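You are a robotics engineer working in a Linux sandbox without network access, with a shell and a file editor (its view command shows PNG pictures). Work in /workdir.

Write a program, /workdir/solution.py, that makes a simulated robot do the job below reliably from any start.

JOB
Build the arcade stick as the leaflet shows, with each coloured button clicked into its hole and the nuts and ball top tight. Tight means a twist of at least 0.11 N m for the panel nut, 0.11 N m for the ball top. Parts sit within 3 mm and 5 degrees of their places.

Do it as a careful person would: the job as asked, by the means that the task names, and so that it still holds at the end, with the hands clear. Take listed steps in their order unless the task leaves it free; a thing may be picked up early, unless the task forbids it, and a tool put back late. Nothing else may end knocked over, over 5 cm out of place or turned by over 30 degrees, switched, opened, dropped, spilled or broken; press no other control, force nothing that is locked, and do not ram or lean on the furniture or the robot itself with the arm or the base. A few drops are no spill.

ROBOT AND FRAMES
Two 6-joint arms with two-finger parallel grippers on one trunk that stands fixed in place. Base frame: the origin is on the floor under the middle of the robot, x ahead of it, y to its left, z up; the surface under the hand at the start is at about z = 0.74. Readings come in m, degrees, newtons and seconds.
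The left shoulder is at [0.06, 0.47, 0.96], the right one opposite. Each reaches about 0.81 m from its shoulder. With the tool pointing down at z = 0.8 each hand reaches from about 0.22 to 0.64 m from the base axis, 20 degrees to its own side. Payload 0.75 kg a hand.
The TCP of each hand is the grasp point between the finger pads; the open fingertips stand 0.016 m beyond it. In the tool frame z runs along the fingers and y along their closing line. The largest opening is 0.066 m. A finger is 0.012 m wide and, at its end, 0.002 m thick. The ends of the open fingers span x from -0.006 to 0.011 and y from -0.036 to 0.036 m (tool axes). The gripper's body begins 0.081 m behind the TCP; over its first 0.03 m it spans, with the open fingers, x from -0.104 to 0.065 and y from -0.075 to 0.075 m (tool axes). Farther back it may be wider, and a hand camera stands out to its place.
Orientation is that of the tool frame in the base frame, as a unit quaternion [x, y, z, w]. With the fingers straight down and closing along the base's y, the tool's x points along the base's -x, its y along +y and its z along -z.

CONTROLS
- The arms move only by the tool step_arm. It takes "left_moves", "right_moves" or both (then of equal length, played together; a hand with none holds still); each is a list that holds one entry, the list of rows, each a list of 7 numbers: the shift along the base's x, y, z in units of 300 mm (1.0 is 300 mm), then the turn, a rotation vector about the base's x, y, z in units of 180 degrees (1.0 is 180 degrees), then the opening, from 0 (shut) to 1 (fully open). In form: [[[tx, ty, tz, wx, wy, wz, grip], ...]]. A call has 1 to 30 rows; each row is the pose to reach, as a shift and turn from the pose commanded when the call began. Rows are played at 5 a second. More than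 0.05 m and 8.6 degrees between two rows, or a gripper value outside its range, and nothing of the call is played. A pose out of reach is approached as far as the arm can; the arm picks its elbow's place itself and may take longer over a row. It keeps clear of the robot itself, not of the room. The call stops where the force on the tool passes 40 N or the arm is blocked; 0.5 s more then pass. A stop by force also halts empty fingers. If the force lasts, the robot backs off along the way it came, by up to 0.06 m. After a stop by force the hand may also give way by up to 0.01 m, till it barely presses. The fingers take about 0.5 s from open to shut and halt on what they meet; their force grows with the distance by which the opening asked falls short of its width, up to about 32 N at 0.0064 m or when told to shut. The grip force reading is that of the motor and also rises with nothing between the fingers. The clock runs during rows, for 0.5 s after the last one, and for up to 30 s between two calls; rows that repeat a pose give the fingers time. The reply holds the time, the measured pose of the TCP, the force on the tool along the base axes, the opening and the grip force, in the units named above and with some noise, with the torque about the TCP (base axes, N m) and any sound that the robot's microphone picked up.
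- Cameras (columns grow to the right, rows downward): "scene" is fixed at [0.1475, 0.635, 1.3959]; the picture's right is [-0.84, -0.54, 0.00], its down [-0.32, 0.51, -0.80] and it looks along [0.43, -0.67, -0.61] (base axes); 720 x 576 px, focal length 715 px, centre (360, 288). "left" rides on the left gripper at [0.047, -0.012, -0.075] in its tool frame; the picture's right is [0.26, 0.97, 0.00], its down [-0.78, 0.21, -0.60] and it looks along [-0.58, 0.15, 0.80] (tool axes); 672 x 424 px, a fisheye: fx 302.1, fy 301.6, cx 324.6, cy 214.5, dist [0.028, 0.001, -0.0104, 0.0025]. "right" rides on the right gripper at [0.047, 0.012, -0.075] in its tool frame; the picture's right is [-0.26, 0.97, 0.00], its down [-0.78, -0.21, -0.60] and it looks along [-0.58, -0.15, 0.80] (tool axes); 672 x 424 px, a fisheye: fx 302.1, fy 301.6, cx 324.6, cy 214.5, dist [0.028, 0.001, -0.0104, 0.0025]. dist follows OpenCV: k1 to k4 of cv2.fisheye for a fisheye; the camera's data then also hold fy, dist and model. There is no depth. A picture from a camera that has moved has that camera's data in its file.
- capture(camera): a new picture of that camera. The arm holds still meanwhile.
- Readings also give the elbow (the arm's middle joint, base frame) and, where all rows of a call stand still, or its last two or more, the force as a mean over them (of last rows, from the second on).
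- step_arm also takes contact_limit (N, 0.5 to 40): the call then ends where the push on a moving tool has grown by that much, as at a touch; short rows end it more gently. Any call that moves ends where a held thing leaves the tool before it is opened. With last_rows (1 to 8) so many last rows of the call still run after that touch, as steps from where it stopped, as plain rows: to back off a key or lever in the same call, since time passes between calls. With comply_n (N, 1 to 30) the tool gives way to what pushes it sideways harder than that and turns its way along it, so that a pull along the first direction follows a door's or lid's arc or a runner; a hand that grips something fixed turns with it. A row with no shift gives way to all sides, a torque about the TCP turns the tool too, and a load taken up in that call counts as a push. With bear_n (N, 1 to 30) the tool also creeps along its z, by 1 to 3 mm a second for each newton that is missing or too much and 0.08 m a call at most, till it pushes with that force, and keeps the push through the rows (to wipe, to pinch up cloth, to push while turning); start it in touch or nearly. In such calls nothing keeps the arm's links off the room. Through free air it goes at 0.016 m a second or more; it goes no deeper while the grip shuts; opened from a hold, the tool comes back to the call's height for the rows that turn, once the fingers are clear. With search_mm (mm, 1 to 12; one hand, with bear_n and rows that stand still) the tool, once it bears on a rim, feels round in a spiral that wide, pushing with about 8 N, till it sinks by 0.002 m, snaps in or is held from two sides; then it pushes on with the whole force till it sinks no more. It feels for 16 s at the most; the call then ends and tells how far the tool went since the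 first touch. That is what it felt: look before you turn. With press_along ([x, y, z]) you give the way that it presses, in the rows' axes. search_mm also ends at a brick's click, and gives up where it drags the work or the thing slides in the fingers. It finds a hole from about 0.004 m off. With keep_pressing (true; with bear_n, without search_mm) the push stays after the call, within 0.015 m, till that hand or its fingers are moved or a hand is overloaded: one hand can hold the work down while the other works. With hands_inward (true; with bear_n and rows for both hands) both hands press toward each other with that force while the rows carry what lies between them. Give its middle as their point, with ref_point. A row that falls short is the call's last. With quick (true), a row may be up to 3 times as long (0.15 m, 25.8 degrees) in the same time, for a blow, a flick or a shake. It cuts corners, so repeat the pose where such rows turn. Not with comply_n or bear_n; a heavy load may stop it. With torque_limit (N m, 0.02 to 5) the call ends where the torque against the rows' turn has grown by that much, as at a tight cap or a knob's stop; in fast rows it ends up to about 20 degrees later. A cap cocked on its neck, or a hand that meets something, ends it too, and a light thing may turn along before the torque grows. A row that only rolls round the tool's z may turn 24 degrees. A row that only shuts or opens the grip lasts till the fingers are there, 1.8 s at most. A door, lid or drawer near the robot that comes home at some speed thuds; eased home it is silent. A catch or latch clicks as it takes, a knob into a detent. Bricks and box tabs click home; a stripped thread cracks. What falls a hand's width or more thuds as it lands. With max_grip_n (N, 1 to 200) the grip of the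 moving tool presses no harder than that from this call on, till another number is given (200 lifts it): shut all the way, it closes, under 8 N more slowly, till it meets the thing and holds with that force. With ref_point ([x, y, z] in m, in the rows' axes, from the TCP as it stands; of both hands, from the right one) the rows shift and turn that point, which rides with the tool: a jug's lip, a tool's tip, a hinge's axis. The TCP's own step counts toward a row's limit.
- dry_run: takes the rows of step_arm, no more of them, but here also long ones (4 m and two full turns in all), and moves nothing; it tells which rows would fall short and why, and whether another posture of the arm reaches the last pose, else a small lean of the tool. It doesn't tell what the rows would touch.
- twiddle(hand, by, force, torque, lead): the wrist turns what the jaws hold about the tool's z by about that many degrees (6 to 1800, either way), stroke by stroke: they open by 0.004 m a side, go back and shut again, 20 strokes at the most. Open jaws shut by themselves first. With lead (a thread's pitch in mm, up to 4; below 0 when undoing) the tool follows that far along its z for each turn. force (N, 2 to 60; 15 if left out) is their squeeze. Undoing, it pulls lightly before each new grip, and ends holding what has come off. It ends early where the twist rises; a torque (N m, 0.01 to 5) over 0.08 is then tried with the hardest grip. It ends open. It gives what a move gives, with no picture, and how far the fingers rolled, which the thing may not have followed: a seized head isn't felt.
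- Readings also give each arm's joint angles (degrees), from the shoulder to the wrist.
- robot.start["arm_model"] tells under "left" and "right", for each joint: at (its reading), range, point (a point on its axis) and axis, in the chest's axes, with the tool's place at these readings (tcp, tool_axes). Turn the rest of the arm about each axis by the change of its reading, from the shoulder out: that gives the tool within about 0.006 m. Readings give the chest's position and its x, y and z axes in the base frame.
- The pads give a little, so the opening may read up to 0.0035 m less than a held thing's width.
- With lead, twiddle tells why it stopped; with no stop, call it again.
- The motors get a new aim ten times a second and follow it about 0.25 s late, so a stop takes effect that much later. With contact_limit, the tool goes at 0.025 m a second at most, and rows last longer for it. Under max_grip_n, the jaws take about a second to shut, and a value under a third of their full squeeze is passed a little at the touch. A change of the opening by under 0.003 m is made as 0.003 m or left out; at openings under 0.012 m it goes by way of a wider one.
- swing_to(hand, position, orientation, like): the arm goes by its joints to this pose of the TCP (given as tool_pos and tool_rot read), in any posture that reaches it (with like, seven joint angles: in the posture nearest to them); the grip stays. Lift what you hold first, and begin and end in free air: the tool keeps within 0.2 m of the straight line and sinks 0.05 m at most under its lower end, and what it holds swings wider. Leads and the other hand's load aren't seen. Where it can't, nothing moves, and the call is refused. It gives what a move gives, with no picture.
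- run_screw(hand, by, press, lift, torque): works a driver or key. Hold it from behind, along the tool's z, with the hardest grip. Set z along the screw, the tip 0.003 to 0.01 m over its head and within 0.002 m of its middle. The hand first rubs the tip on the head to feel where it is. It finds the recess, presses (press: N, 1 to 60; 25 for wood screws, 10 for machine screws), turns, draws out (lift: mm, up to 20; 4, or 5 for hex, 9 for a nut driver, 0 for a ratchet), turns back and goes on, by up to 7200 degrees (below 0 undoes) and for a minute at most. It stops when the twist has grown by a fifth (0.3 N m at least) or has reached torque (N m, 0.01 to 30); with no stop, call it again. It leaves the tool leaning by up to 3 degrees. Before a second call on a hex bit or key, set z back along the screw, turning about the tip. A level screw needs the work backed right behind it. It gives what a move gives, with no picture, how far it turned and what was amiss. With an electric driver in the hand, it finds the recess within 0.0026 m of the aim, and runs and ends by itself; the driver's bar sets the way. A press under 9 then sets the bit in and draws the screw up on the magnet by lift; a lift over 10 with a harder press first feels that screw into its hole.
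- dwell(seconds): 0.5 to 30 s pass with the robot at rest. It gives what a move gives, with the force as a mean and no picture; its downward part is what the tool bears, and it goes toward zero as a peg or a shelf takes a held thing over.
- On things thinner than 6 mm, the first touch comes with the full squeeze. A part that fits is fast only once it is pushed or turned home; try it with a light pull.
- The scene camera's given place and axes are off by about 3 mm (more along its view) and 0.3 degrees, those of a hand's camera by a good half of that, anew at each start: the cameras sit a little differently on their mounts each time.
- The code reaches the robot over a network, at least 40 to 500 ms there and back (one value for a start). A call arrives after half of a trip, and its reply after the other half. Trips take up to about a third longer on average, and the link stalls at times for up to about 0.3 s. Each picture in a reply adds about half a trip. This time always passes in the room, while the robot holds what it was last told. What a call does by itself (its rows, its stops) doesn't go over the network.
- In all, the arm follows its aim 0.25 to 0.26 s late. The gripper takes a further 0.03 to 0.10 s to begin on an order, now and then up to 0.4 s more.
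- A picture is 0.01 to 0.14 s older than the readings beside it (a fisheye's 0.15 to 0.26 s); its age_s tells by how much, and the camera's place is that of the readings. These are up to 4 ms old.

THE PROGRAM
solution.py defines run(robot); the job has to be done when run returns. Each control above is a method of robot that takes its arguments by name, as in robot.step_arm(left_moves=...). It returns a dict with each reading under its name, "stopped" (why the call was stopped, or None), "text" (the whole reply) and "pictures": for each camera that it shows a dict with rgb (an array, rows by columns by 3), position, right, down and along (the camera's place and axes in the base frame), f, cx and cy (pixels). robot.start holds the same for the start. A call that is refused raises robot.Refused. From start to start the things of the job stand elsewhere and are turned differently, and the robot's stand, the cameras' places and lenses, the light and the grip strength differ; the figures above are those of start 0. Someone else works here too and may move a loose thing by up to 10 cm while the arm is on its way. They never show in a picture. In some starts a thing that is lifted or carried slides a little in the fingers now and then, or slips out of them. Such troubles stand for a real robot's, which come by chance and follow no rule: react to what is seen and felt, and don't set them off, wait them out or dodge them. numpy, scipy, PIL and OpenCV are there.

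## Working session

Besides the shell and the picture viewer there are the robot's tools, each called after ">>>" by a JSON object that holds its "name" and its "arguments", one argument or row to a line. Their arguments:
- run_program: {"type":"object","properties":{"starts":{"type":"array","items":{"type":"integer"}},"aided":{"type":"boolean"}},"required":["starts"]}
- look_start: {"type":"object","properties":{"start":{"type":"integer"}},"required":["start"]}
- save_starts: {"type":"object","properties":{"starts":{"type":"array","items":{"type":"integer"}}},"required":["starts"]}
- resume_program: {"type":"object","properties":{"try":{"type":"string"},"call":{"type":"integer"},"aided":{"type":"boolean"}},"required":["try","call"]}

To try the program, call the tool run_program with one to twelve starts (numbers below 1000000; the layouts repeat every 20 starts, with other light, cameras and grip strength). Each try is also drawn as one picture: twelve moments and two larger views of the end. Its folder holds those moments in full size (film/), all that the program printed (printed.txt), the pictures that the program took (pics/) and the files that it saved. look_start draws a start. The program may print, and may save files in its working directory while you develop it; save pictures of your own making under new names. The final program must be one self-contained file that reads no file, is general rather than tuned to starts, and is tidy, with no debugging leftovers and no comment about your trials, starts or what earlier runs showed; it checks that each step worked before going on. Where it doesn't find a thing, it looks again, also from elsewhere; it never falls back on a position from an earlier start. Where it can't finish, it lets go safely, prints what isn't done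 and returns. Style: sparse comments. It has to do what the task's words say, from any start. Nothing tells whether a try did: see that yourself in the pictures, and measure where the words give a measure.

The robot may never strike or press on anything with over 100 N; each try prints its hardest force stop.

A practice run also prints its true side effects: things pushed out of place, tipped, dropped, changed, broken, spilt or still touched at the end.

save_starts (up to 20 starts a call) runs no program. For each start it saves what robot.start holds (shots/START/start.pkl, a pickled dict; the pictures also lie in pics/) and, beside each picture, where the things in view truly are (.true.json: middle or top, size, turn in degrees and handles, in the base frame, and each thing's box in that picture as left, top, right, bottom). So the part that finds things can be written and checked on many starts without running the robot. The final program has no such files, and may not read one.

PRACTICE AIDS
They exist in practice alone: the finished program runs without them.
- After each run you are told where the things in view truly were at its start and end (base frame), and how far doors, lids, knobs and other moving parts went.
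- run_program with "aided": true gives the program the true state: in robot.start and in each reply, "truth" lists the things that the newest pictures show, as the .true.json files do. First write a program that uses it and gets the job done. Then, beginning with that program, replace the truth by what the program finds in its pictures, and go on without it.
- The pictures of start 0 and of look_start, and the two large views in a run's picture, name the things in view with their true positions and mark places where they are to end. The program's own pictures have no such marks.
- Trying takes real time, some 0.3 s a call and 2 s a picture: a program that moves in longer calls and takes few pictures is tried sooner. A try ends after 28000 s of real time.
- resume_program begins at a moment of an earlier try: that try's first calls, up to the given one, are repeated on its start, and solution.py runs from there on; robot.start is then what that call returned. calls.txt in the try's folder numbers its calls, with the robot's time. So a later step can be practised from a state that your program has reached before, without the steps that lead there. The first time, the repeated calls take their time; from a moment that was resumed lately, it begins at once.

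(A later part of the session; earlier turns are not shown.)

```bash
cd /workdir/dev; cat src/a_geom.py
```

```text
"""Builds the arcade stick. Places are in the kit frame: the base's axes, with x and y from the case's middle."""
import copy
import functools
import itertools

import cv2
import numpy as np
from scipy import ndimage
from scipy.spatial.transform import Rotation

MM = 1e-3
DEG = np.pi / 180
EX, EY, EZ = np.eye(3)
norm = np.linalg.norm


class Trouble(Exception):
    """A step did not work out."""


def rot(v):
    return cv2.Rodrigues(np.asarray(v, float))[0]


def rotvec(R):
    return Rotation.from_matrix(R).as_rotvec()


def unit(v):
    return v / np.maximum(norm(v, axis=-1, keepdims=True), 1e-12)


def frame(p=(0, 0, 0), R=np.eye(3)):
    T = np.eye(4)
    T[:3, :3], T[:3, 3] = R, p
    return T


def inv(T):
    return frame(-T[:3, :3].T @ T[:3, 3], T[:3, :3].T)


def apply(T, P):
    return np.asarray(P) @ T[:3, :3].T + T[:3, 3]


def moved(T, d, pivot=None):
    """T shifted by d[:3] and turned by d[3:] about the pivot, its own origin if none is given."""
    pivot = T[:3, 3] if pivot is None else pivot
    R = rot(d[3:])
    return frame(pivot + d[:3] + R @ (T[:3, 3] - pivot), R @ T[:3, :3])


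def shifted(T, v):
    return frame(T[:3, 3] + v, T[:3, :3])


def gap(A, B):
    return np.r_[A[:3, 3] - B[:3, 3], rotvec(A[:3, :3] @ B[:3, :3].T)]


def angle(a, b):
    return np.arccos(np.clip(unit(a) @ unit(b), -1, 1))


def wrap(a, period=2 * np.pi):
    return (a + period / 2) % period - period / 2


def heading(v):
    return np.arctan2(v[1], v[0])


def level(a):
    return np.array([np.cos(a), np.sin(a), 0.0])


def spread(shift, turn):
    """Covariance of a pose from its deviations in mm and degrees."""
    return np.diag(np.r_[np.broadcast_to(shift, 3) * MM, np.broadcast_to(turn, 3) * DEG] ** 2 + 1e-12)


class View:
    """A picture with its lens and its camera's pose."""

    def __init__(self, picture, pose):
        self.rgb, self.pose = picture['rgb'], pose
        self.focal = np.array([picture['f'], picture.get('fy', picture['f'])])
        self.centre = np.array([picture['cx'], picture['cy']])
        self.dist = picture['dist'] if picture.get('model') == 'fisheye' else None
        self.smooth = cv2.GaussianBlur(self.rgb.astype(np.float32) / 255, (0, 0), 0.8) ** 0.8
        self.gx = cv2.Sobel(self.smooth, cv2.CV_32F, 1, 0, scale=1 / 8)
        self.gy = cv2.Sobel(self.smooth, cv2.CV_32F, 0, 1, scale=1 / 8)
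        self.free = np.zeros(self.rgb.shape[:2], bool)
        self.free[3:-3, 3:-3] = True
        if self.dist is not None:
            v, u = np.indices(self.free.shape)
            self.free &= np.hypot(u - self.centre[0], v - self.centre[1]) < 325
        self.maps = {}

    @property
    def eye(self):
        return self.pose[:3, 3]

    def bend(self, t):
        return np.polyval(list(self.dist[::-1]) + [1], t * t)

    def project(self, P):
        q = (np.asarray(P) - self.eye) @ self.pose[:3, :3]
        if self.dist is None:
            return q[..., :2] / np.maximum(q[..., 2:], 1e-3) * self.focal + self.centre
        r = np.maximum(norm(q[..., :2], axis=-1), 1e-9)
        t = np.arctan2(r, q[..., 2])
        return q[..., :2] * (t * self.bend(np.minimum(t, 1.4)) / r)[..., None] * self.focal + self.centre

    def ray(self, uv):
        m = (np.asarray(uv, float) - self.centre) / self.focal
        if self.dist is None:
            return unit(np.concatenate([m, np.ones_like(m[..., :1])], -1)) @ self.pose[:3, :3].T
        t = bent = norm(m, axis=-1, keepdims=True)
        for _ in range(5):
            t = bent / self.bend(t)
        return np.concatenate([unit(m) * np.sin(t), np.cos(t)], -1) @ self.pose[:3, :3].T

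    def hit(self, uv, z):
        d = self.ray(uv)
        return self.eye + d * ((z - self.eye[2]) / d[..., 2:])

    def shows(self, uv):
        h, w = self.free.shape
        i = np.round(uv).astype(int)
        return self.free[np.clip(i[..., 1], 0, h - 1), np.clip(i[..., 0], 0, w - 1)]

    @staticmethod
    def sample(image, uv):
        grid = uv.reshape(-1, uv.shape[-2], 2).astype(np.float32)
        return cv2.remap(image, grid, None, cv2.INTER_LINEAR).reshape(uv.shape[:-1] + image.shape[2:])

    def normals(self, P, T):
        uv = self.project(P)
        t = unit(self.project(P + T * 1e-4) - uv)
        return uv, np.stack([t[..., 1], -t[..., 0]], -1)

    def flow(self, P, pivot):
        """How the points move in the picture as their body shifts and turns about the pivot."""
        steps = [np.broadcast_to(e, P.shape) for e in np.eye(3)] + [np.cross(e, P - pivot) for e in np.eye(3)]
        return np.moveaxis(self.project(P + 1e-5 * np.array(steps)) - self.project(P), 0, -1) / 1e-5

    def edge_score(self, uv, n, blur):
        """How well edges with these normals show at these pixels."""
        if blur not in self.maps:
            xx, yy, xy = (self.gx ** 2).sum(2), (self.gy ** 2).sum(2), (self.gx * self.gy).sum(2)
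            size, way = np.sqrt(xx + yy), np.arctan2(2 * xy, xx - yy)
            size = np.clip((size - 0.008) / 0.045, 0, 1) * self.free
            maps = np.array([cv2.GaussianBlur(size * np.maximum(np.cos(way - np.float32(k * np.pi / 4)), 0) ** 4, (0, 0), blur)
                             for k in range(8)])
            self.maps[blur] = maps - 0.7 * maps.mean(0)
        h, w = self.free.shape
        i = (uv + 0.5).astype(np.int32)
        way = np.round(np.arctan2(n[..., 1], n[..., 0]) / (np.pi / 8)).astype(int) % 8
        return self.maps[blur][way, np.clip(i[..., 1], 0, h - 1), np.clip(i[..., 0], 0, w - 1)]

    def find_edges(self, uv, n, reach):
        """Distance to the likeliest edge along each normal, and its weight."""
        o = np.arange(-reach - 0.5, reach + 0.51, 0.5)
        line = uv[:, None] + o[:, None] * n[:, None]
        gx, gy = self.sample(self.gx, line), self.sample(self.gy, line)
        nx, ny = n[:, 0, None, None], n[:, 1, None, None]
        across, along = norm(gx * nx + gy * ny, axis=2), norm(gx * ny - gy * nx, axis=2)
        mid = across[:, 1:-1]
        peak = (mid >= across[:, :-2]) & (mid > across[:, 2:]) & (mid > 1.5 * along[:, 1:-1]) & (mid > 0.01)
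        score = peak * np.sqrt(np.minimum(mid, 0.12)) * np.exp(-0.5 * (o[1:-1] / (0.6 * reach)) ** 2)
        k, i = score.argmax(1) + 1, np.arange(len(uv))
        a, b, c = across[i, k - 1], across[i, k], across[i, k + 1]
        found = score.max(1) > 0
        return found * (o[k] + 0.25 * (a - c) / np.minimum(a - 2 * b + c, -1e-9)), found * np.minimum(b / 0.04, 1)


class Shape:
    """Edges, round sides and solid blocks of a body. Sizes are given in mm."""

    def __init__(self, step=3.0):
        self.step = step
        self.P, self.T, self.W = np.zeros((0, 3)), np.zeros((0, 3)), np.zeros(0)
        self.boxes, self.drums, self.sides, self.balls = [], [], [], []

    def add(self, P, T, weight):
        self.P, self.T = np.vstack([self.P, P * MM]), np.vstack([self.T, np.broadcast_to(T, P.shape)])
        self.W = np.r_[self.W, np.full(len(P), weight)]

    def line(self, a, b, weight=1.0):
        a, b = np.array(a, float), np.array(b, float)
        n = max(2, int(norm(b - a) / self.step))
        self.add(a + (b - a) * ((np.arange(n) + 0.5) / n)[:, None], unit(b - a), weight)

    def loop(self, corners, z, weight=1.0):
        for a, b in zip(corners, corners[1:] + corners[:1]):
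            self.line((*a, z), (*b, z), weight)

    def circle(self, centre, r, weight=1.0, start=0.0, span=2 * np.pi):
        n = max(int(1.6 * span), int(r * span / self.step))
        a = start + span * (np.arange(n) + 0.5) / n
        self.add(np.array(centre) + r * np.c_[np.cos(a), np.sin(a), 0 * a], np.c_[-np.sin(a), np.cos(a), 0 * a], weight)

    def outline(self, x, y, z, r=0.0, weight=1.0):
        for k in range(2):
            self.line((x[k], y[0] + r, z), (x[k], y[1] - r, z), weight)
            self.line((x[0] + r, y[k], z), (x[1] - r, y[k], z), weight)
        if r > 2:
            for k, c in enumerate([(x[1] - r, y[1] - r), (x[0] + r, y[1] - r), (x[0] + r, y[0] + r), (x[1] - r, y[0] + r)]):
                self.circle((*c, z), r, weight, k * np.pi / 2, np.pi / 2)

    def solid(self, x, y, z):
        self.boxes.append(np.sort(np.array([x, y, z], float)).T * MM)

    def box(self, x, y, z, weight=1.0):
        self.solid(x, y, z)
        for h in z:
            self.outline(x, y, h, 0, weight)
        for c in itertools.product(x, y):
            self.line((*c, z[0]), (*c, z[1]), weight)

    def drum(self, r, z, at=(0, 0), rims=(1.0, 1.0), weight=1.0):
        self.drums.append(np.array([*at, r, *z]) * MM)
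        if weight:
            self.sides.append((self.drums[-1], weight))
        for h, w in zip(z, rims):
            if w:
                self.circle((*at, h), r, w)

    def bounds(self):
        corners = self.boxes + [[(x - r, y - r, z0), (x + r, y + r, z1)] for x, y, r, z0, z1 in self.drums]
        corners = np.vstack(corners + [[centre - r, centre + r] for centre, r in self.balls])
        return corners.min(0), corners.max(0)

    def edges(self, eye):
        """Points, tangents and weights of the edges, with the outlines of round parts as the eye sees them."""
        P, T, W = [self.P], [self.T], [self.W]
        for (x, y, r, z0, z1), weight in self.sides:
            d = eye[:2] - (x, y)
            if norm(d) > 1.2 * r:
                n = max(1, int((z1 - z0) / MM / self.step))
                for a in heading(d) + np.array([-1, 1]) * np.arccos(r / norm(d)):
                    P.append(r * level(a) + np.c_[np.full(n, x), np.full(n, y), z0 + (z1 - z0) * (np.arange(n) + 0.5) / n])
                    T.append(np.tile(EZ, (n, 1)))
                    W.append(np.full(n, weight))
        for centre, r in self.balls:
            d = eye - centre
            e1 = unit(np.cross(d, (0.3, 0.5, 0.1)))
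            e2, a, k = np.cross(unit(d), e1), np.arange(60)[:, None] * np.pi / 30, r * r / (d @ d)
            P.append(centre + k * d + r * np.sqrt(1 - k) * (np.cos(a) * e1 + np.sin(a) * e2))
            T.append(np.cos(a) * e2 - np.sin(a) * e1)
            W.append(np.ones(60))
        return np.vstack(P), np.vstack(T), np.concatenate(W)

    def hides(self, P, eye, grow=-0.3 * MM):
        """Which points lie behind the solids."""
        d = (eye - P)[:, None] + 1e-12
        hidden = np.zeros(len(P), bool)
        if self.boxes:
            B = np.array(self.boxes)
            a, b = (B[:, 0] - grow - P[:, None]) / d, (B[:, 1] + grow - P[:, None]) / d
            hidden |= (np.maximum(np.minimum(a, b).max(2), 0) < np.minimum(np.maximum(a, b).min(2), 1)).any(1)
        if self.drums:
            x, y, r, z0, z1 = np.array(self.drums).T
            px, py, dd = P[:, :1] - x, P[:, 1:2] - y, (d[..., :2] ** 2).sum(2)
            mid = -(px * d[..., 0] + py * d[..., 1]) / dd
            half = np.sqrt(np.maximum(mid ** 2 - (px ** 2 + py ** 2 - (r + grow) ** 2) / dd, 0))
            a, b = (z0 - grow - P[:, 2:]) / d[..., 2], (z1 + grow - P[:, 2:]) / d[..., 2]
            first = np.maximum(np.maximum(np.minimum(a, b), mid - half), 0)
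            hidden |= (first < np.minimum(np.minimum(np.maximum(a, b), mid + half), 1)).any(1)
        for centre, r in self.balls:
            t = np.clip(((centre - P) * d[:, 0]).sum(1) / (d[:, 0] ** 2).sum(1), 0, 1)
            hidden |= norm(P + t[:, None] * d[:, 0] - centre, axis=1) < r + grow
        return hidden

    def distance(self, P):
        """Distance of each point from the solids, below zero inside."""
        best = np.full(len(P), 1.0)
        parts = []
        if self.boxes:
            B = np.array(self.boxes)
            parts.append(np.maximum(B[:, 0] - P[:, None], P[:, None] - B[:, 1]))
        if self.drums:
            x, y, r, z0, z1 = np.array(self.drums).T
            parts.append(np.stack([np.hypot(P[:, :1] - x, P[:, 1:2] - y) - r, np.maximum(z0 - P[:, 2:], P[:, 2:] - z1)], -1))
        for out in parts:
            best = np.minimum(best, (norm(np.maximum(out, 0), axis=2) + np.minimum(out.max(2), 0)).min(1))
        for centre, r in self.balls:
            best = np.minimum(best, norm(P - centre, axis=1) - r)
        return best


class Thing:
    def __init__(self, kind, shape, pose, colour=None):
        self.kind, self.shape, self.pose, self.colour = kind, shape, pose, colour
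        self.fitted = False

    @property
    def at(self):
        return self.pose[:3, 3]

    @property
    def axis(self):
        return self.pose[:3, 2]

    def put(self, pose):
        other = copy.copy(self)
        other.pose = pose
        return other


def seen_edges(view, things, others=()):
    """The edges of the things that neither they, the others nor the fingers hide."""
    parts = []
    for thing in things:
        P, T, W = thing.shape.edges(apply(inv(thing.pose), view.eye))
        parts.append((apply(thing.pose, P), T @ thing.pose[:3, :3].T, W))
    P, T, W = (np.concatenate(x) for x in zip(*parts))
    keep = np.nonzero(view.shows(view.project(P)))[0]
    for group, grow in ((things, -0.3 * MM), (others, 0.7 * MM)):
        for thing in group:
            back = inv(thing.pose)
            keep = keep[~thing.shape.hides(apply(back, P[keep]), apply(back, view.eye), grow)]
    return P[keep], T[keep], W[keep]


class Fit:
    """The motion d about a pivot that lays model edges on those of the pictures."""

    def __init__(self, views, sets, pivot, cov, d, reaches):
        self.pivot, prior = pivot, np.linalg.inv(cov)
        for reach in reaches:
            motion, rows = moved(np.eye(4), d, pivot), []
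            for view, (P, T, W) in zip(views, sets):
                P = apply(motion, P)
                uv, n = view.normals(P, T @ motion[:3, :3].T)
                off, w = view.find_edges(uv, n, reach)
                rows.append((np.einsum('ij,ijk->ik', n, view.flow(P, pivot + d[:3])), off, w * W, W))
            J, off, w, W = (np.concatenate(x) for x in zip(*rows))
            step = np.zeros(6)
            for scale in (0.5, 0.35, 0.3):
                soft = w / (1 + ((off - J @ step) / (scale * reach)) ** 2) ** 2
                self.info = (J.T * soft) @ J
                step = np.linalg.solve(self.info + prior, (J.T * soft) @ off - prior @ d)
            d = d + step
        self.d, self.cov, self.count = d, np.linalg.inv(self.info + prior), W.sum()
        self.matched = (w * np.exp(-((off - J @ step) / 0.9) ** 2)).sum()
        self.share = self.matched / self.count
        self.merit = self.matched - 0.5 * d @ prior @ d
        self.unbiased = d + np.linalg.solve(self.info + np.linalg.inv(spread(30, 10)), prior @ d)


def guesses(views, sets, pivot, cov, count):
    """The likeliest motions on a grid over the directions in which the picture is most in doubt."""
    sizes, axes = np.linalg.eigh(cov)
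    root = axes * np.sqrt(np.maximum(sizes, 0))
    thin = max(1, sum(len(s[0]) for s in sets) // 350)
    data = [(view, *view.normals(P[::thin], T[::thin]), view.flow(P[::thin], pivot), W[::thin])
            for view, (P, T, W) in zip(views, sets)]
    A = np.vstack([np.einsum('ij,ijk->ik', n, flow) for _, _, n, flow, _ in data]) @ root
    _, pixels, ways = np.linalg.svd(A / np.sqrt(len(A)), full_matrices=False)
    for step in (1.5, 2.5, 4.0, 6.0):
        halves = (2.7 * pixels[:4] / step + 0.5).astype(int)
        if np.prod(2 * halves + 1) < 9000:
            break
    grid = np.stack(np.meshgrid(*[np.arange(-h, h + 1) for h in halves], indexing='ij'), -1) * step / pixels[:4]
    D = grid @ ways[:4] @ root.T
    score = sum(view.edge_score(uv + (D @ flow.reshape(-1, 6).T).reshape(D.shape[:-1] + (-1, 2)), n, max(1.5, 0.8 * step)) @ W
                for view, uv, n, flow, W in data)
    score = score * np.exp(-0.015 * (grid ** 2).sum(-1))
    peak = score == ndimage.maximum_filter(score, 3)
    return D[peak][np.argsort(-score[peak])[:count]], step


def align(views, things, cov, others=(), pivot=None, tries=3):
    """Fits things, as one rigid body, to the pictures; None where too little of them is in view."""
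    pivot = things[0].at if pivot is None else pivot

    def edges(d):
        there = [t.put(moved(t.pose, d, pivot)) for t in things]
        back = inv(moved(np.eye(4), d, pivot))
        found = [(v, seen_edges(v, there, others)) for v in views]
        found = [(v, (apply(back, P), T @ back[:3, :3].T, W)) for v, (P, T, W) in found if len(P) > 5]
        return tuple(zip(*found)) if sum(len(s[0]) for _, s in found) > 15 else None

    data = edges(np.zeros(6))
    if data is None:
        return None
    starts, step = guesses(*data, pivot, cov, tries)
    best = max((Fit(*data, pivot, cov, d, (2 * step + 1, step + 2, 3, 2)) for d in starts), key=lambda f: f.merit)
    data = edges(best.d)
    return data and Fit(*data, pivot, cov, best.d, (3, 2, 2))
```

```bash
cd /workdir/dev; cat src/b_arm.py
```

```text
FINGER = np.array([(16, -3, 6.9, 0, 2.1), (-15, -14.5, 14, 3, 15.5), (-30, -20, 21, 4.6, 21),
                   (-42, -27, 31, 5, 24), (-58, -25, 28, 5, 25), (-78, -22, 24, 5, 25)]) * MM
MOUNT = frame((0.047, 0.012, -0.075), rot(EZ * 14.85 * DEG) @ rot(EY * -36.63 * DEG) @ rot(EZ * 90 * DEG))
LIMITS = np.array([(-100, 150), (-90, 67.5), (24, 165), (-150, 150), (12, 121), (-171, 171)]) * DEG
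OPEN = 0.066


def finger_corners(width, side):
    return np.array([[(x, side * (y + width / 2), z) for x in (x0, x1) for y in (y0, y1)] for z, x0, x1, y0, y1 in FINGER])


def finger_shape(width):
    shape, w = Shape(1.5), width / MM / 2
    for s in (1, -1):
        shape.line((3.8, s * w, 16), (-1.6, s * w, 16), 2.0)
        shape.line((7.2, s * (w + 2.9), 14.1), (13.1, s * (w + 15.5), -15))
        shape.line((-3.5, s * (w + 0.15), 14.2), (-19.5, s * (w + 4.6), -30))
    return shape


def tool_turn(way, lean, roll=0.0):
    """Tool axes for fingers that lean from straight down toward the heading; with no roll the camera is under them."""
    return rot(EZ * way) @ rot(EY * (np.pi - lean)) @ rot(EZ * roll)


class Arm:
    """One arm: its kinematics, what pictures have taught about its errors, and moves that allow for its friction."""

    PRIOR = np.r_[np.array([1.0, 1.0, 1.0, 2.5, 2.5, 2.5]) * DEG, [4 * MM] * 3, [0.4 * DEG] * 2, [1 * MM] * 3, [0.2 * DEG] * 3,
                  [0.025] * 4, [0.2 * DEG] * 3]
    LOCAL = spread(0.6, 0.15)
    STIFF = np.array([340.0, 340.0, 250.0, 130.0, 130.0, 130.0])
    # For each joint: a steady offset from its aim, one that changes with posture, and half its friction band.
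    FRICTION = np.array([(0, -1.2, -0.45, 0, -0.05, 0), [0] * 6, (0.12, 0.85, 0.3, 0.07, 0.08, 0.12)]).T * DEG
    FRICTION_DOUBT = np.array([(0.1, 0.3, 0.2, 0.1, 0.1, 0.1), (0.03, 0.25, 0.15, 0.05, 0.1, 0.04),
                               (0.04, 0.15, 0.1, 0.04, 0.04, 0.05)]).T * DEG

    def __init__(self, robot, name, origin):
        self.robot, self.name, self.origin = robot, name, origin
        self.side = 1 if name == 'right' else -1
        self.signs = np.array([self.side, 1, 1, self.side, 1, self.side])
        model = robot.start['arm_model'][name]
        shoulder, elbow, wrist = (np.array(model['point'][k]) for k in (1, 3, 5))
        self.shoulder = shoulder + np.round(robot.start['chest position'], 3) - origin
        self.links = norm(elbow - shoulder), norm(wrist - elbow), norm(model['tcp'] - wrist)
        out = level(self.side * model['at'][0] * DEG)
        self.crook = np.arctan2((elbow - shoulder) @ out, (elbow - shoulder)[2]) - model['at'][1] * DEG
        mirror = np.diag([1.0, self.side, 1, 1])
        self.mount = mirror @ MOUNT @ np.diag([self.side, 1.0, 1, 1])
        self.offsets, self.seen = np.zeros(6), []
        self.solve()
        self.friction, self.unsure = self.FRICTION.copy(), np.eye(3) * self.FRICTION_DOUBT[:, None] ** 2
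        self.opening, self.held, self.grasp = OPEN, None, None
        self.read(robot.start)
        self.aim = self.forward(self.q)[0]

    def forward(self, q):
        """Tool pose, Jacobian and joint places."""
        yaw = rot(EZ * q[0])
        fore = yaw @ rot(EY * (q[1] + q[2]))
        elbow = self.shoulder + self.links[0] * yaw @ (np.sin(q[1] + self.crook), 0, np.cos(q[1] + self.crook))
        wrist = elbow + self.links[1] * fore[:, 2]
        hand = fore @ rot(EZ * q[3]) @ rot(EY * q[4])
        tcp = wrist + self.links[2] * hand[:, 2]
        axes = np.array([EZ, yaw[:, 1], yaw[:, 1], fore[:, 2], hand[:, 1], hand[:, 2]])
        places = np.array([self.shoulder, self.shoulder, elbow, wrist, wrist, wrist])
        return frame(tcp, hand @ rot(EZ * q[5])), np.vstack([np.cross(axes, tcp - places).T, axes.T]), places

    def inverse(self, T):
        a, b, c = self.links
        w = T[:3, 3] - c * T[:3, 2] - self.shoulder
        d = min(norm(w), a + b - 1e-5)
        upper = angle(w, EZ) - np.arccos(np.clip((a * a + d * d - b * b) / (2 * a * d), -1, 1))
        fore = upper + np.pi - np.arccos(np.clip((a * a + b * b - d * d) / (2 * a * b), -1, 1))
        R = (rot(EZ * heading(w)) @ rot(EY * fore)).T @ T[:3, :3]
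        return np.array([heading(w), upper - self.crook, fore - upper + self.crook, np.arctan2(R[1, 2], R[0, 2]),
                         np.arccos(np.clip(R[2, 2], -1, 1)), np.arctan2(R[2, 1], -R[2, 0])])

    def room(self, T):
        """How far the joints stay from their limits at this pose, in radians."""
        q = self.inverse(T) - self.offsets
        return np.minimum(q - LIMITS[:, 0], LIMITS[:, 1] - q).min()

    def basis(self, q):
        """The modelled pose, and how each of the arm's unknown errors would move it."""
        T, J, places = self.forward(q + self.offsets)
        R, tcp, wrist = T[:3, :3], T[:3, 3], places[3]
        tips = [np.r_[np.cross(e, tcp - self.shoulder), e] for e in (EX, EY)]
        lever = [-np.cross(J[3:, j], x - places[j])[2] for j, x in ((1, wrist), (2, tcp), (3, tcp), (4, tcp))]
        hand = (tcp + wrist) / 2 + 0.01 * R[:, 0]
        slack = [np.tanh(-np.cross(J[3:, j], hand - wrist)[2] / 0.01) for j in (3, 4, 5)]
        return T, np.c_[J, np.eye(6)[:, :3], np.transpose(tips), np.kron(np.eye(2), R), J[:, 1:5] * lever, J[:, 3:] * slack]

    def nearness(self, q):
        return np.array([np.exp(-0.5 * (norm(q - s[0]) / 0.3) ** 2) for s in self.seen])

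    def solve(self):
        """Gaussian regression of the tool poses seen in pictures on the joint readings."""
        n = len(self.seen)
        self.theta, self.alpha = np.zeros(len(self.PRIOR)), np.zeros((n, 6))
        for _ in range(2 if n else 0):
            poses, F = zip(*[self.basis(q) for q, _, _ in self.seen])
            self.F = np.vstack(F)
            mean = np.r_[-self.offsets, self.theta[6:] * 0]
            y = np.concatenate([gap(s[1], T) for s, T in zip(self.seen, poses)]) - self.F @ mean
            K = (self.F * self.PRIOR ** 2) @ self.F.T + np.kron([self.nearness(s[0]) for s in self.seen], self.LOCAL)
            for i, s in enumerate(self.seen):
                K[6 * i:6 * i + 6, 6 * i:6 * i + 6] += s[2] + spread(0.15, 0.03) * min(n - i, 6)
            self.gain = np.linalg.inv(K)
            self.alpha = (self.gain @ y).reshape(n, 6)
            self.theta = mean + self.PRIOR ** 2 * (self.F.T @ self.alpha.ravel())
            self.offsets = self.offsets + self.theta[:6]
            self.theta[:6] = 0

    def learn(self, pose, cov):
        self.seen = [s for s in self.seen if norm(s[0] - self.q) > 0.03 or np.trace(s[2]) < 0.3 * np.trace(cov)]
        self.seen.append((self.q.copy(), pose, cov))
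        if len(self.seen) > 60:
            self.seen.pop(int(np.argmax([self.nearness(s[0]).sum() for s in self.seen[:-12]])))
        self.solve()

    def error(self, q):
        T, F = self.basis(q)
        return T, F @ self.theta + self.LOCAL @ (self.nearness(q) @ self.alpha)

    def doubt(self):
        F = self.basis(self.q)[1]
        cov = (F * self.PRIOR ** 2) @ F.T + self.LOCAL
        if self.seen:
            k = (F * self.PRIOR ** 2) @ self.F.T + np.kron(self.nearness(self.q), self.LOCAL)
            cov = cov - k @ self.gain @ k.T
        return cov + spread(0.4, 0.1)

    @property
    def pose(self):
        return moved(*self.error(self.q))

    @property
    def at(self):
        return self.pose[:3, 3]

    def joints(self, T):
        """The readings at which the tool truly stands at T."""
        q = self.inverse(T) - self.offsets
        for _ in range(2):
            q = self.inverse(moved(T, -self.error(q)[1])) - self.offsets
        return q

    def read(self, reply):
        self.reply = reply
        name = self.name
        q = np.delete(reply[name + '_joint angles'], 2) * self.signs * DEG
        told = frame(reply[name + '_tool_pos'] - self.origin, Rotation.from_quat(reply[name + '_tool_rot']).as_matrix())
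        T, J, _ = self.forward(q)
        weight = np.linalg.inv(spread(0.05, 0.05))
        self.q = q + np.linalg.solve(J.T @ weight @ J + np.eye(6) / (0.035 * DEG) ** 2, J.T @ weight @ gap(told, T))
        self.width = reply[name + '_gripper_width']
        self.force = np.array(reply.get(name + '_mean force', reply[name + '_wrist_force']))
        if self.held:
            self.held.pose = self.pose @ self.grasp

    def send(self, aims, **options):
        """Plays (joint aim, opening) rows, adding rows where a step is too long. False if the call was stopped."""
        rows, last, opening = [], self.aim, self.opening
        for q, width in aims:
            T = self.forward(q)[0]
            d = gap(T, last)
            n = int(max(norm(d[:3]) / 0.047, norm(d[3:]) / (8.3 * DEG))) + 1
            rows += [(moved(last, d * k / n), width) for k in range(1, n + 1)]
            last = T
        while rows:
            part, rows = rows[:30], rows[30:]
            moves = [[float(x) for x in (*(gap(T, self.aim) / np.repeat([0.3, np.pi], 3)), np.clip(w / OPEN, 0, 1))] for T, w in part]
            reply = self.robot.step_arm(**{self.name + '_moves': [moves]}, **options)
            self.aim, self.opening = part[-1]
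            self.read(reply)
            if reply['stopped'] or 'out of reach' in reply['text']:
                self.aim = self.forward(self.q)[0]
                return False
        return True

    def drive(self, q, way):
        """The aim that brings the joints to q when they come the given ways."""
        return q + self.friction[:, :2].sum(1) + np.maximum(self.friction[:, 2], 0) * way

    def trim(self, miss, way, travel):
        """Learns the friction from how far the joints stopped short."""
        fade = np.exp(-np.array([0.02, 2.5, 0.3]) * (travel + 0.01))
        self.unsure = self.unsure * np.outer(fade, fade) + np.eye(3) * (1 - fade ** 2) * self.FRICTION_DOUBT[:, None] ** 2
        for j in np.nonzero(np.abs(way) > 0.9)[0]:
            h = np.array([1, 1, way[j]])
            gain = self.unsure[j] @ h / (h @ self.unsure[j] @ h + (0.03 * DEG) ** 2)
            self.friction[j] += gain * np.clip(miss[j], -0.6 * DEG, 0.6 * DEG)
            self.unsure[j] -= np.outer(gain, h @ self.unsure[j])

    def follow(self, path, width=None, rest=True, free=True, **options):
        """Leads the joints along a path at the edge of their friction bands; at rest they are left in the middle."""
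        width = self.opening if width is None else width
        aims, start, way = [], self.q, np.zeros(6)
        for q, last in zip(path, [start] + list(path)):
            way = np.clip(way + (q - last) / (0.02 * DEG), -1, 1)
            aims.append((self.drive(q, way), width))
        done = self.send(aims + aims[-1:] * 2 + [(self.drive(path[-1], 0), width)] * rest, **options)
        self.way = way
        if done and free:
            self.trim(path[-1] - self.q, way, norm((self.q - start)[[1, 2, 4]]))
        return done

    def line(self, T, speed, start=None):
        start = self.pose if start is None else start
        d = gap(T, start)
        n = int(max(norm(d[:3]) / speed / 0.2, norm(d[3:]) / (6 * DEG))) + 1
        ease = [k / n for k in range(1, n)] + ([1 - 0.3 / n] if n > 1 else []) + [1]
        return [self.joints(moved(start, d * s)) for s in ease]

    def move(self, T, speed=0.1, **options):
        return self.follow(self.line(T, speed), **options)

    def arc(self, T, start):
        """A path by the joints; for free air."""
        start = self.joints(start)
        d = self.joints(T) - start
        n = int(max(np.abs(d * (2.5, 2.5, 1.5, 1, 1, 1)).max() / (7 * DEG), 1)) + 1
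        return [start + d * (0.5 * s + 0.25 - 0.25 * np.cos(np.pi * s)) for s in np.arange(1, n + 1) / n]

    def within_reach(self, T):
        """T, drawn toward the shoulder as far as the elbow needs."""
        wrist = T[:3, 3] - self.links[2] * T[:3, 2] - self.shoulder
        return shifted(T, -unit(wrist * (1, 1, 0)) * max(0, norm(wrist) - 0.588) * 1.05)

    def sink(self, T, heights):
        """Steps down onto T through these heights above it; gives the height at which something held the tool up."""
        for height in heights:
            goal, start = shifted(T, height * EZ), self.q
            self.move(goal, 0.04, rest=False, free=False)
            lag = self.at[2] - goal[2, 3]
            if lag > 1.0 * MM:
                return height + lag
            if lag < 0.5 * MM:
                self.trim(self.joints(goal) - self.q, self.way, norm(self.q - start))
        return None

    def jaws(self, width, force=None, rows=2):
        options = {'max_grip_n': force} if force else {}
        self.send([(self.inverse(self.aim), width)] * rows, **options)

    def take_over(self, T):
        """An absolute move, after which the commanded pose is known exactly."""
        self.read(self.robot.swing_to(hand=self.name, position=(T[:3, 3] + self.origin).tolist(),
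                                      orientation=Rotation.from_matrix(T[:3, :3]).as_quat().tolist()))
        self.aim = T

    def picture(self):
        return self.robot.capture(camera=self.name)['pictures'][self.name]

    def view(self):
        view = View(self.picture(), self.pose @ self.mount)
        view.tool, view.width = self.pose, self.width
        mask = np.zeros(view.free.shape, np.uint8)
        for side in (1, -1):
            corners = apply(view.tool, finger_corners(self.width, side))
            for V in np.concatenate([corners[:-1], corners[1:]], 1):
                between = V[:, None, None] + (V[:, None] - V[:, None, None]) * np.linspace(0, 1, 4)[:, None]
                cv2.fillConvexPoly(mask, cv2.convexHull(np.round(view.project(between.reshape(-1, 3))).astype(np.int32)), 1)
        view.free &= cv2.dilate(mask, np.ones((7, 7), np.uint8)) == 0
        return view

    def find_mount(self, shots):
        """Fits the camera's place on the hand to the fingertips in (picture, opening) shots."""
        views = [View(picture, self.mount) for picture, _ in shots]
        sets = [finger_shape(width).edges(EZ) for _, width in shots]
        pivot, cov = self.mount[:3, 3], spread(2.0, 0.15)
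        starts, step = guesses(views, sets, pivot, cov, 4)
        fit = max((Fit(views, sets, pivot, cov, d, (6, 4, 3, 2, 2)) for d in starts), key=lambda f: f.merit)
        if fit.share > 0.4:
            self.mount = inv(moved(np.eye(4), fit.d, pivot)) @ self.mount
        return fit
```

```bash
cd /workdir/dev; cat src/c_kit.py src/d_plan.py src/f_cell.py
```

```text
TABLE, MAT, RIM = 0.740, 0.750, 0.797
STUDS = [(x, y) for y in (-104, 104) for x in (-64, 64)]
HOLES = [(u, v - 38 * near) for near in (0, 1) for u, v in ((-14, 20), (20, 32), (56, 32), (92, 26))]
COLOURS = ['blue', 'red', 'yellow', 'white', 'white', 'yellow', 'blue', 'red']
TRAY_HOLES = [(x, y) for y in (-182, -236, -290) for x in (-41, 11, 63) if (x, y) != (-41, -290)]
POCKET = (2.5, 70)
POSTS = [(-48, 7.4), (-48, -68.6)]


def case_shape():
    s = Shape(4.0)
    x, y, wall, top, floor = 79.3, 119.4, 3.8, 797, 755.6
    s.outline((-x, x), (-y, y), top, 14)
    s.outline((-x, x), (-y, y), 750, 14, 0.4)
    quarter = [(x - wall, 93.2), (53.2, 93.2), (53.2, y - wall)]
    inner = [(a * p[0], b * p[1]) for a, b in ((1, 1), (-1, 1), (-1, -1), (1, -1)) for p in quarter[::a * b]]
    s.loop(inner, top)
    s.loop(inner, floor, 0.5)
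    for a in (1, -1):
        s.solid((a * x, a * (x - wall)), (14 - y, y - 14), (750, top))
        s.solid((14 - x, x - 14), (a * y, a * (y - wall)), (750, top))
        s.solid((POCKET[0] + a * 23, POCKET[0] + a * 25.5), (POCKET[1] - 25.5, POCKET[1] + 25.5), (floor, 770.5))
        s.solid((POCKET[0] - 25.5, POCKET[0] + 25.5), (POCKET[1] + a * 23, POCKET[1] + a * 25.5), (floor, 770.5))
        for b in (1, -1):
            s.solid((a * 53.2, a * (x - wall)), (b * 93.2, b * (y - wall)), (750, top))
            s.drum(14, (750, top), (a * (x - 14), b * (y - 14)), (0, 0), 0)
    s.solid((wall - x, x - wall), (wall - y, y - wall), (750, floor))
    for half, z, weight in ((25.5, 770.5, 0.6), (23, 770.5, 0.6), (25.5, floor, 0.6), (23, floor, 0.6)):
        s.outline((POCKET[0] - half, POCKET[0] + half), (POCKET[1] - half, POCKET[1] + half), z, 0, weight)
    for at in STUDS:
        s.drum(3, (top, 807), at, (0, 0), 0.5)
    for at in POSTS:
        s.drum(3.7, (floor, 763), at, (0, 1), 0.5)
    return s


def bench_shape():
    s = Shape(7.0)
    s.outline((-204.5, 94), (-330.2, 329.2), 750)
    s.solid((-204.5, 94), (-330.2, 329.2), (740, 750))
    s.outline((-63, 85.3), (-313.7, -160.7), 753, 0, 0.7)
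    s.solid((-63, 85.3), (-313.7, -160.7), (750, 753))
    return s


def room_shape():
    """The table, the leaflet's easel and the nests, as far as the hands must mind them."""
    s = Shape()
    s.solid((-260, 500), (-700, 700), (700, 740))
    s.solid((-150, 200), (350, 600), (740, 800))
    for k in range(4):
        s.solid((108 + 22 * k, 400), (-260, 260), (740, 800 + 60 * k))
    for x, y in itertools.product((-171, -129), (65, 115)):
        s.solid((x - 4, x + 4), (y - 3, y + 3), (750, 764))
    s.drum(10, (750, 760), (-167, -165))
    for at in ((-163, -100), (-163, -235)):
        s.drum(3, (750, 762), at)
    return s


def panel_shape():
    s = Shape(4.0)
    s.outline((-118, 118), (-78, 78), 3, 13.5)
    s.outline((-118, 118), (-78, 78), 0, 13.5, 0.4)
    s.solid((-118, 118), (-65, 65), (0, 3))
    s.solid((-105, 105), (-78, 78), (0, 3))
    for at in HOLES:
        s.circle((*at, 3), 14.9)
    s.circle((-70, 2, 3), 10.8)
    for x, y in STUDS:
        s.circle((y, x, 3), 3.4)
        s.drum(13.5, (0, 3), (y, x), (0, 0), 0)
    return s


def board_shape():
    s = Shape(2.0)
    s.outline((-20, 20), (-45, 45), 1.6, 1)
    s.solid((-20, 20), (-45, 45), (0, 1.6))
    for k in (1, -1):
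        s.circle((0, k * 38, 1.6), 2.05)
        s.box((k * 11.4, k * 18.6), (-16, 28), (1.6, 8.6))
    s.box((6, 18), (-43.3, -26), (1.6, 11.6))
    s.box((-5, 5), (3, 13), (1.6, 2.6), 0.5)
    return s


def joystick_shape():
    s = Shape(2.5)
    s.box((-35, 35), (-27, 27), (38.4, 40))
    s.box((-21.2, 21.2), (-21.2, 21.2), (3.4, 38.4))
    s.box((-21.8, 21.8), (-21.8, 21.8), (0, 3.4))
    s.drum(8.2, (40, 43), rims=(0.5, 1))
    s.drum(4.5, (43, 79.5), rims=(0, 0.5))
    s.drum(3, (79.5, 88), rims=(0, 0.5))
    return s


def button_shape():
    s = Shape(2.0)
    s.drum(10, (0, 6.8), rims=(0.5, 0), weight=0.5)
    s.drum(14.4, (6.8, 23.3), rims=(1, 0))
    s.drum(16.6, (23.3, 24.6), rims=(0, 0), weight=0)
    s.circle((0, 0, 24), 16.7)
    s.drum(11.9, (24.6, 28.4), rims=(0.5, 0.4), weight=0.5)
    return s


def nut_shape():
    s = Shape(1.5)
    s.drum(9, (0, 2.2), rims=(0, 0), weight=0)
    s.drum(10.7, (2.2, 12.3))
    return s


def ring_shape(outer, inner, height):
    s = Shape(1.5)
    s.drum(outer, (0, height), rims=(height > 3, 1))
    s.circle((0, 0, height), inner, 0.6)
    return s


def ball_shape():
    s = Shape()
    s.balls.append((np.array([0, 0, 17]) * MM, 17.5 * MM))
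    return s


SHAPES = {'joystick': joystick_shape(), 'board': board_shape(), 'panel': panel_shape(), 'nut': nut_shape(),
          'button': button_shape(), 'sleeve': ring_shape(6.3, 4.7, 36), 'washer': ring_shape(18.9, 7, 1.6), 'ball': ball_shape()}


PAD = np.array([2, 0, 12]) * MM
# Round parts: the width between the pads, and the height on the axis at which they grip.
PINCH = {'joystick': (9, 62), 'nut': (22, 8.5), 'button': (33, 24), 'sleeve': (13, 28), 'washer': (38, 1), 'ball': (35, 17)}


def hand_points(width, side):
    """Points on the gripper, and the room that each should keep."""
    z = np.array([16, 13, 10, 6, 2, -3, -9, -15, -22, -30, -42, -58, -78]) * MM
    x0, x1, y0, y1 = (np.interp(-z, -FINGER[:, 0], FINGER[:, k]) for k in (1, 2, 3, 4))
    fingers = np.vstack([np.c_[x, s * (y + width / 2), z] for x in (x0, (x0 + x1) / 2, x1) for y in (y0, y1) for s in (1, -1)])
    ring = np.array([level(a) for a in np.arange(8) * np.pi / 4])
    body = np.vstack([list(itertools.product((-22, 0, 22), range(-72, 73, 12), (-80,))),
                      list(itertools.product((-22, 22), (-75, 75), (-100,))),
                      list(itertools.product((-122, -100, -75, -48), (-25, 0, 25), (-88, -130))),
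                      (53, 14 * side, -83) + 14 * np.vstack([ring, 0.7 * (ring + EZ), EZ]),
                      *[35 * ring - h * EZ for h in (110, 140, 170)]]) * MM
    return np.vstack([fingers, body]), np.r_[np.zeros(len(fingers)), np.full(len(body), 4 * MM)]


def clearance(arm, poses, width, things):
    P, room = hand_points(width, arm.side)
    P, room = np.vstack([apply(T, P) for T in poses]), np.tile(room, len(poses))
    least = 1.0
    for thing in things:
        Q = apply(inv(thing.pose), P)
        near = ((Q > thing.shape.bounds[0] - 0.012) & (Q < thing.shape.bounds[1] + 0.012)).all(1)
        if near.any():
            least = min(least, (thing.shape.distance(Q[near]) - room[near]).min())
    return least


class Grip:
    """The tool's pose in a part's frame, and the part's width between the pads."""

    def __init__(self, point, R, width, cost=0.0):
        self.pose, self.width, self.cost = frame(np.array(point) * MM - R @ PAD, R), width * MM, cost


def grips(kind, leans=range(0, 61, 5)):
    """Groups of grips; those of a group differ only by a symmetry of the part."""
    styles = [(lean * DEG, roll) for lean in leans for roll in (0, np.pi) if lean or not roll]
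    if kind == 'board':
        spots = [((12, -34.5, 9.5), 12), ((15, -8, 8), 7.2), ((15, 8, 8), 7.2)]
        return [[Grip(at, tool_turn(way, lean, roll), width, 0.2 * (width < 10))]
                for at, width in spots for way in (np.pi / 2, -np.pi / 2) for lean, roll in styles]
    if kind == 'panel':
        webs = [(np.array(HOLES[a]), np.array(HOLES[b])) for a, b in ((0, 5), (0, 4))]
        return [[Grip((*(a + b) / 2, 1.5), tool_turn(heading(b - a) + way, lean, roll), norm(b - a) - 26, 0.2 * (norm(b - a) < 40))]
                for a, b in webs for way in (np.pi / 2, -np.pi / 2) for lean, roll in styles]
    width, height = PINCH[kind]
    rounds = [[Grip((0, 0, height), tool_turn(way * DEG, lean, roll), width) for way in range(0, 360, 10)] for lean, roll in styles]
    return [group[k::18] for group in rounds for k in range(18)] if kind == 'joystick' else rounds


def strain(arm, T):
    """A cost for how awkward the pose is; infinite where it or the way down to it is out of reach."""
    if norm(T[:3, 3] - arm.links[2] * T[:3, 2] - arm.shoulder) > 0.61:
        return np.inf
    room = min(arm.room(T), arm.room(shifted(T, 0.05 * EZ)))
    if room < 1 * DEG:
        return np.inf
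    q = arm.inverse(T)
    return angle(T[:3, 2], -EZ) ** 2 + 0.6 * np.exp(-room / (8 * DEG)) + 0.03 * q[5] ** 2 + 0.05 * q[3] ** 2


def easiest(arm, poses, width, things, limit=np.inf):
    """The cost and index of the easiest pose that keeps clear of the things."""
    costs = np.array([strain(arm, T) for T in poses])
    best = limit, None
    for k in np.argsort(costs):
        if costs[k] >= best[0]:
            break
        room = clearance(arm, [shifted(poses[k], h * EZ) for h in (0, 0.012, 0.03)], width, things)
        cost = costs[k] + 1.5 * np.exp(-room / MM) if room > 0.3 * MM else np.inf
        if cost < best[0]:
            best = cost, k
    return best


def plan(arms, part, goal, things, groups):
    """The arm and grip that take the part to the goal most easily, as (cost, arm, grip); None if there is none."""
    options = []
    for arm, group in itertools.product(arms, groups):
        ends = [[pose @ grip.pose for grip in group] for pose in (part.pose, goal)]
        bound = group[0].cost + sum(min(strain(arm, T) for T in poses) for poses in ends)
        if bound < np.inf:
            options.append((bound, arm, group, ends))
    best = None
    for bound, arm, group, (picks, places) in sorted(options, key=lambda o: o[0]):
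        if best and bound > best[0]:
            break
        first, k = easiest(arm, picks, group[0].width + 9 * MM, things)
        if k is not None:
            cost = group[0].cost + first + easiest(arm, places, group[0].width + 4 * MM, things)[0]
            if cost < (best[0] if best else np.inf):
                best = cost, arm, group[k]
    return best


SQUEEZE = {'joystick': 32, 'board': 25, 'panel': 32, 'nut': 20, 'button': 15, 'sleeve': 12, 'washer': 6, 'ball': 20}


class Cell:
    """The two arms, and what is known of the things before them."""

    def __init__(self, robot, origin):
        self.robot = robot
        self.arms = self.left, self.right = Arm(robot, 'left', origin), Arm(robot, 'right', origin)
        self.case, self.bench, self.room = (Thing('fixed', shape, frame()) for shape in (case_shape(), bench_shape(), room_shape()))
        self.parts = []

    def obstacles(self, but=None):
        return [self.case, self.bench, self.room] + [part for part in self.parts if part is not but]

    @staticmethod
    def home(arm):
        return frame(arm.shoulder + (0.30, 0.05 * arm.side, 0.02), tool_turn(0.2 * arm.side, 0))

    def look(self, arm):
        """Takes a picture and learns from the kit in it where the hand truly is."""
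        view = arm.view()
        marks = [self.case, self.bench] + [p for p in self.parts if p.kind == 'panel' and p.fitted]
        fit = align([view], marks, arm.doubt(), [p for p in self.parts if p not in marks], arm.at)
        view.sure = bool(fit and fit.share > 0.3 and fit.matched > 30)
        note('look', arm, view, fit)
        if view.sure:
            arm.learn(inv(moved(np.eye(4), fit.unbiased, fit.pivot)) @ view.tool,
                      np.linalg.inv(0.4 * fit.info + np.linalg.inv(spread(30, 10))))
            arm.read(arm.reply)
            view.tool, view.pose = arm.pose, arm.pose @ arm.mount
        return view

    def refit(self, part, views, cov, least=0.3):
        """Corrects the part's pose from the pictures; False if it is not seen there."""
        middle = apply(part.pose, sum(part.shape.bounds) / 2)
        fit = align(views, [part], cov, self.obstacles(part), middle)
        note('refit', part, views, fit)
        if not fit or fit.share < least:
            return False
        part.pose = moved(part.pose, fit.d, middle)
        return True

    def lowest(self, arm, T):
        points = hand_points(arm.width, arm.side)[0]
        if arm.held:
            points = np.vstack([points, apply(arm.grasp, list(itertools.product(*np.transpose(arm.held.shape.bounds))))])
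        return apply(T, points)[:, 2].min()

    def travel(self, arm, T, width=None):
        """Goes to T over everything on the bench."""
        for other in self.arms:
            if other is not arm and norm(other.at - self.home(other)[:3, 3]) > 0.03:
                self.park(other)
        self.fly(arm, T, width)

    def park(self, arm):
        self.fly(arm, self.home(arm))

    def fly(self, arm, T, width=None):
        tops = [apply(p.pose, p.shape.bounds)[:, 2].max() for p in self.parts if p is not arm.held]
        clear, start = max([0.84] + tops) + 0.012, arm.pose
        for extra in (0, 0.02, 0.05):
            up, over = (arm.within_reach(shifted(P, max(0, clear + extra - self.lowest(arm, P)) * EZ)) for P in (start, T))
            arc = arm.arc(over, up)
            if min(self.lowest(arm, moved(*arm.error(q))) for q in arc) > clear - 0.004:
                break
        if not arm.follow(arm.line(up, 0.12), rest=False) or not arm.follow(arc + arm.line(T, 0.1, over), width):
            raise Trouble(f'the {arm.name} arm was stopped on its way')

    def check_grasp(self, arm, view):
        """Measures how the part sits in the fingers."""
        part, R = arm.held, np.kron(np.eye(2), arm.pose[:3, :3])
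        if not self.refit(part, [view], R @ spread((1.5, 0.5, 1.5), (1.0, 2.5, 1.5)) @ R.T, 0.25):
            return False
        arm.grasp = inv(arm.pose) @ part.pose
        return True

    def pick(self, part, arm, grip):
        top = (part.shape.bounds[1][2] - apply(grip.pose, PAD)[2]) * part.axis[2]
        hover = max(top, 0) + 0.022
        self.travel(arm, shifted(part.pose @ grip.pose, hover * EZ), grip.width + 9 * MM)
        part.fitted = False
        self.refit(part, [self.look(arm)], spread((3, 3, 0.3), (0.3, 0.3, 2)))
        T = part.pose @ grip.pose
        arm.move(shifted(T, (hover - 0.008) * EZ))
        held_up = arm.sink(T, [8 * MM, 4 * MM, 0])
        note('at pick', arm, T, held_up)
        arm.jaws(0, SQUEEZE[part.kind], 6)
        arm.held, arm.grasp = part, inv(arm.pose) @ part.pose
        note('shut', arm, grip)
        arm.move(shifted(arm.pose, 0.025 * EZ), 0.04)
        self.check_grasp(arm, self.look(arm))

    def release(self, arm, room=5 * MM):
        part, arm.held = arm.held, None
        arm.jaws(arm.width + room, rows=4)
        arm.move(arm.within_reach(shifted(arm.pose, 0.035 * EZ)), 0.05, free=False)
        return part
```

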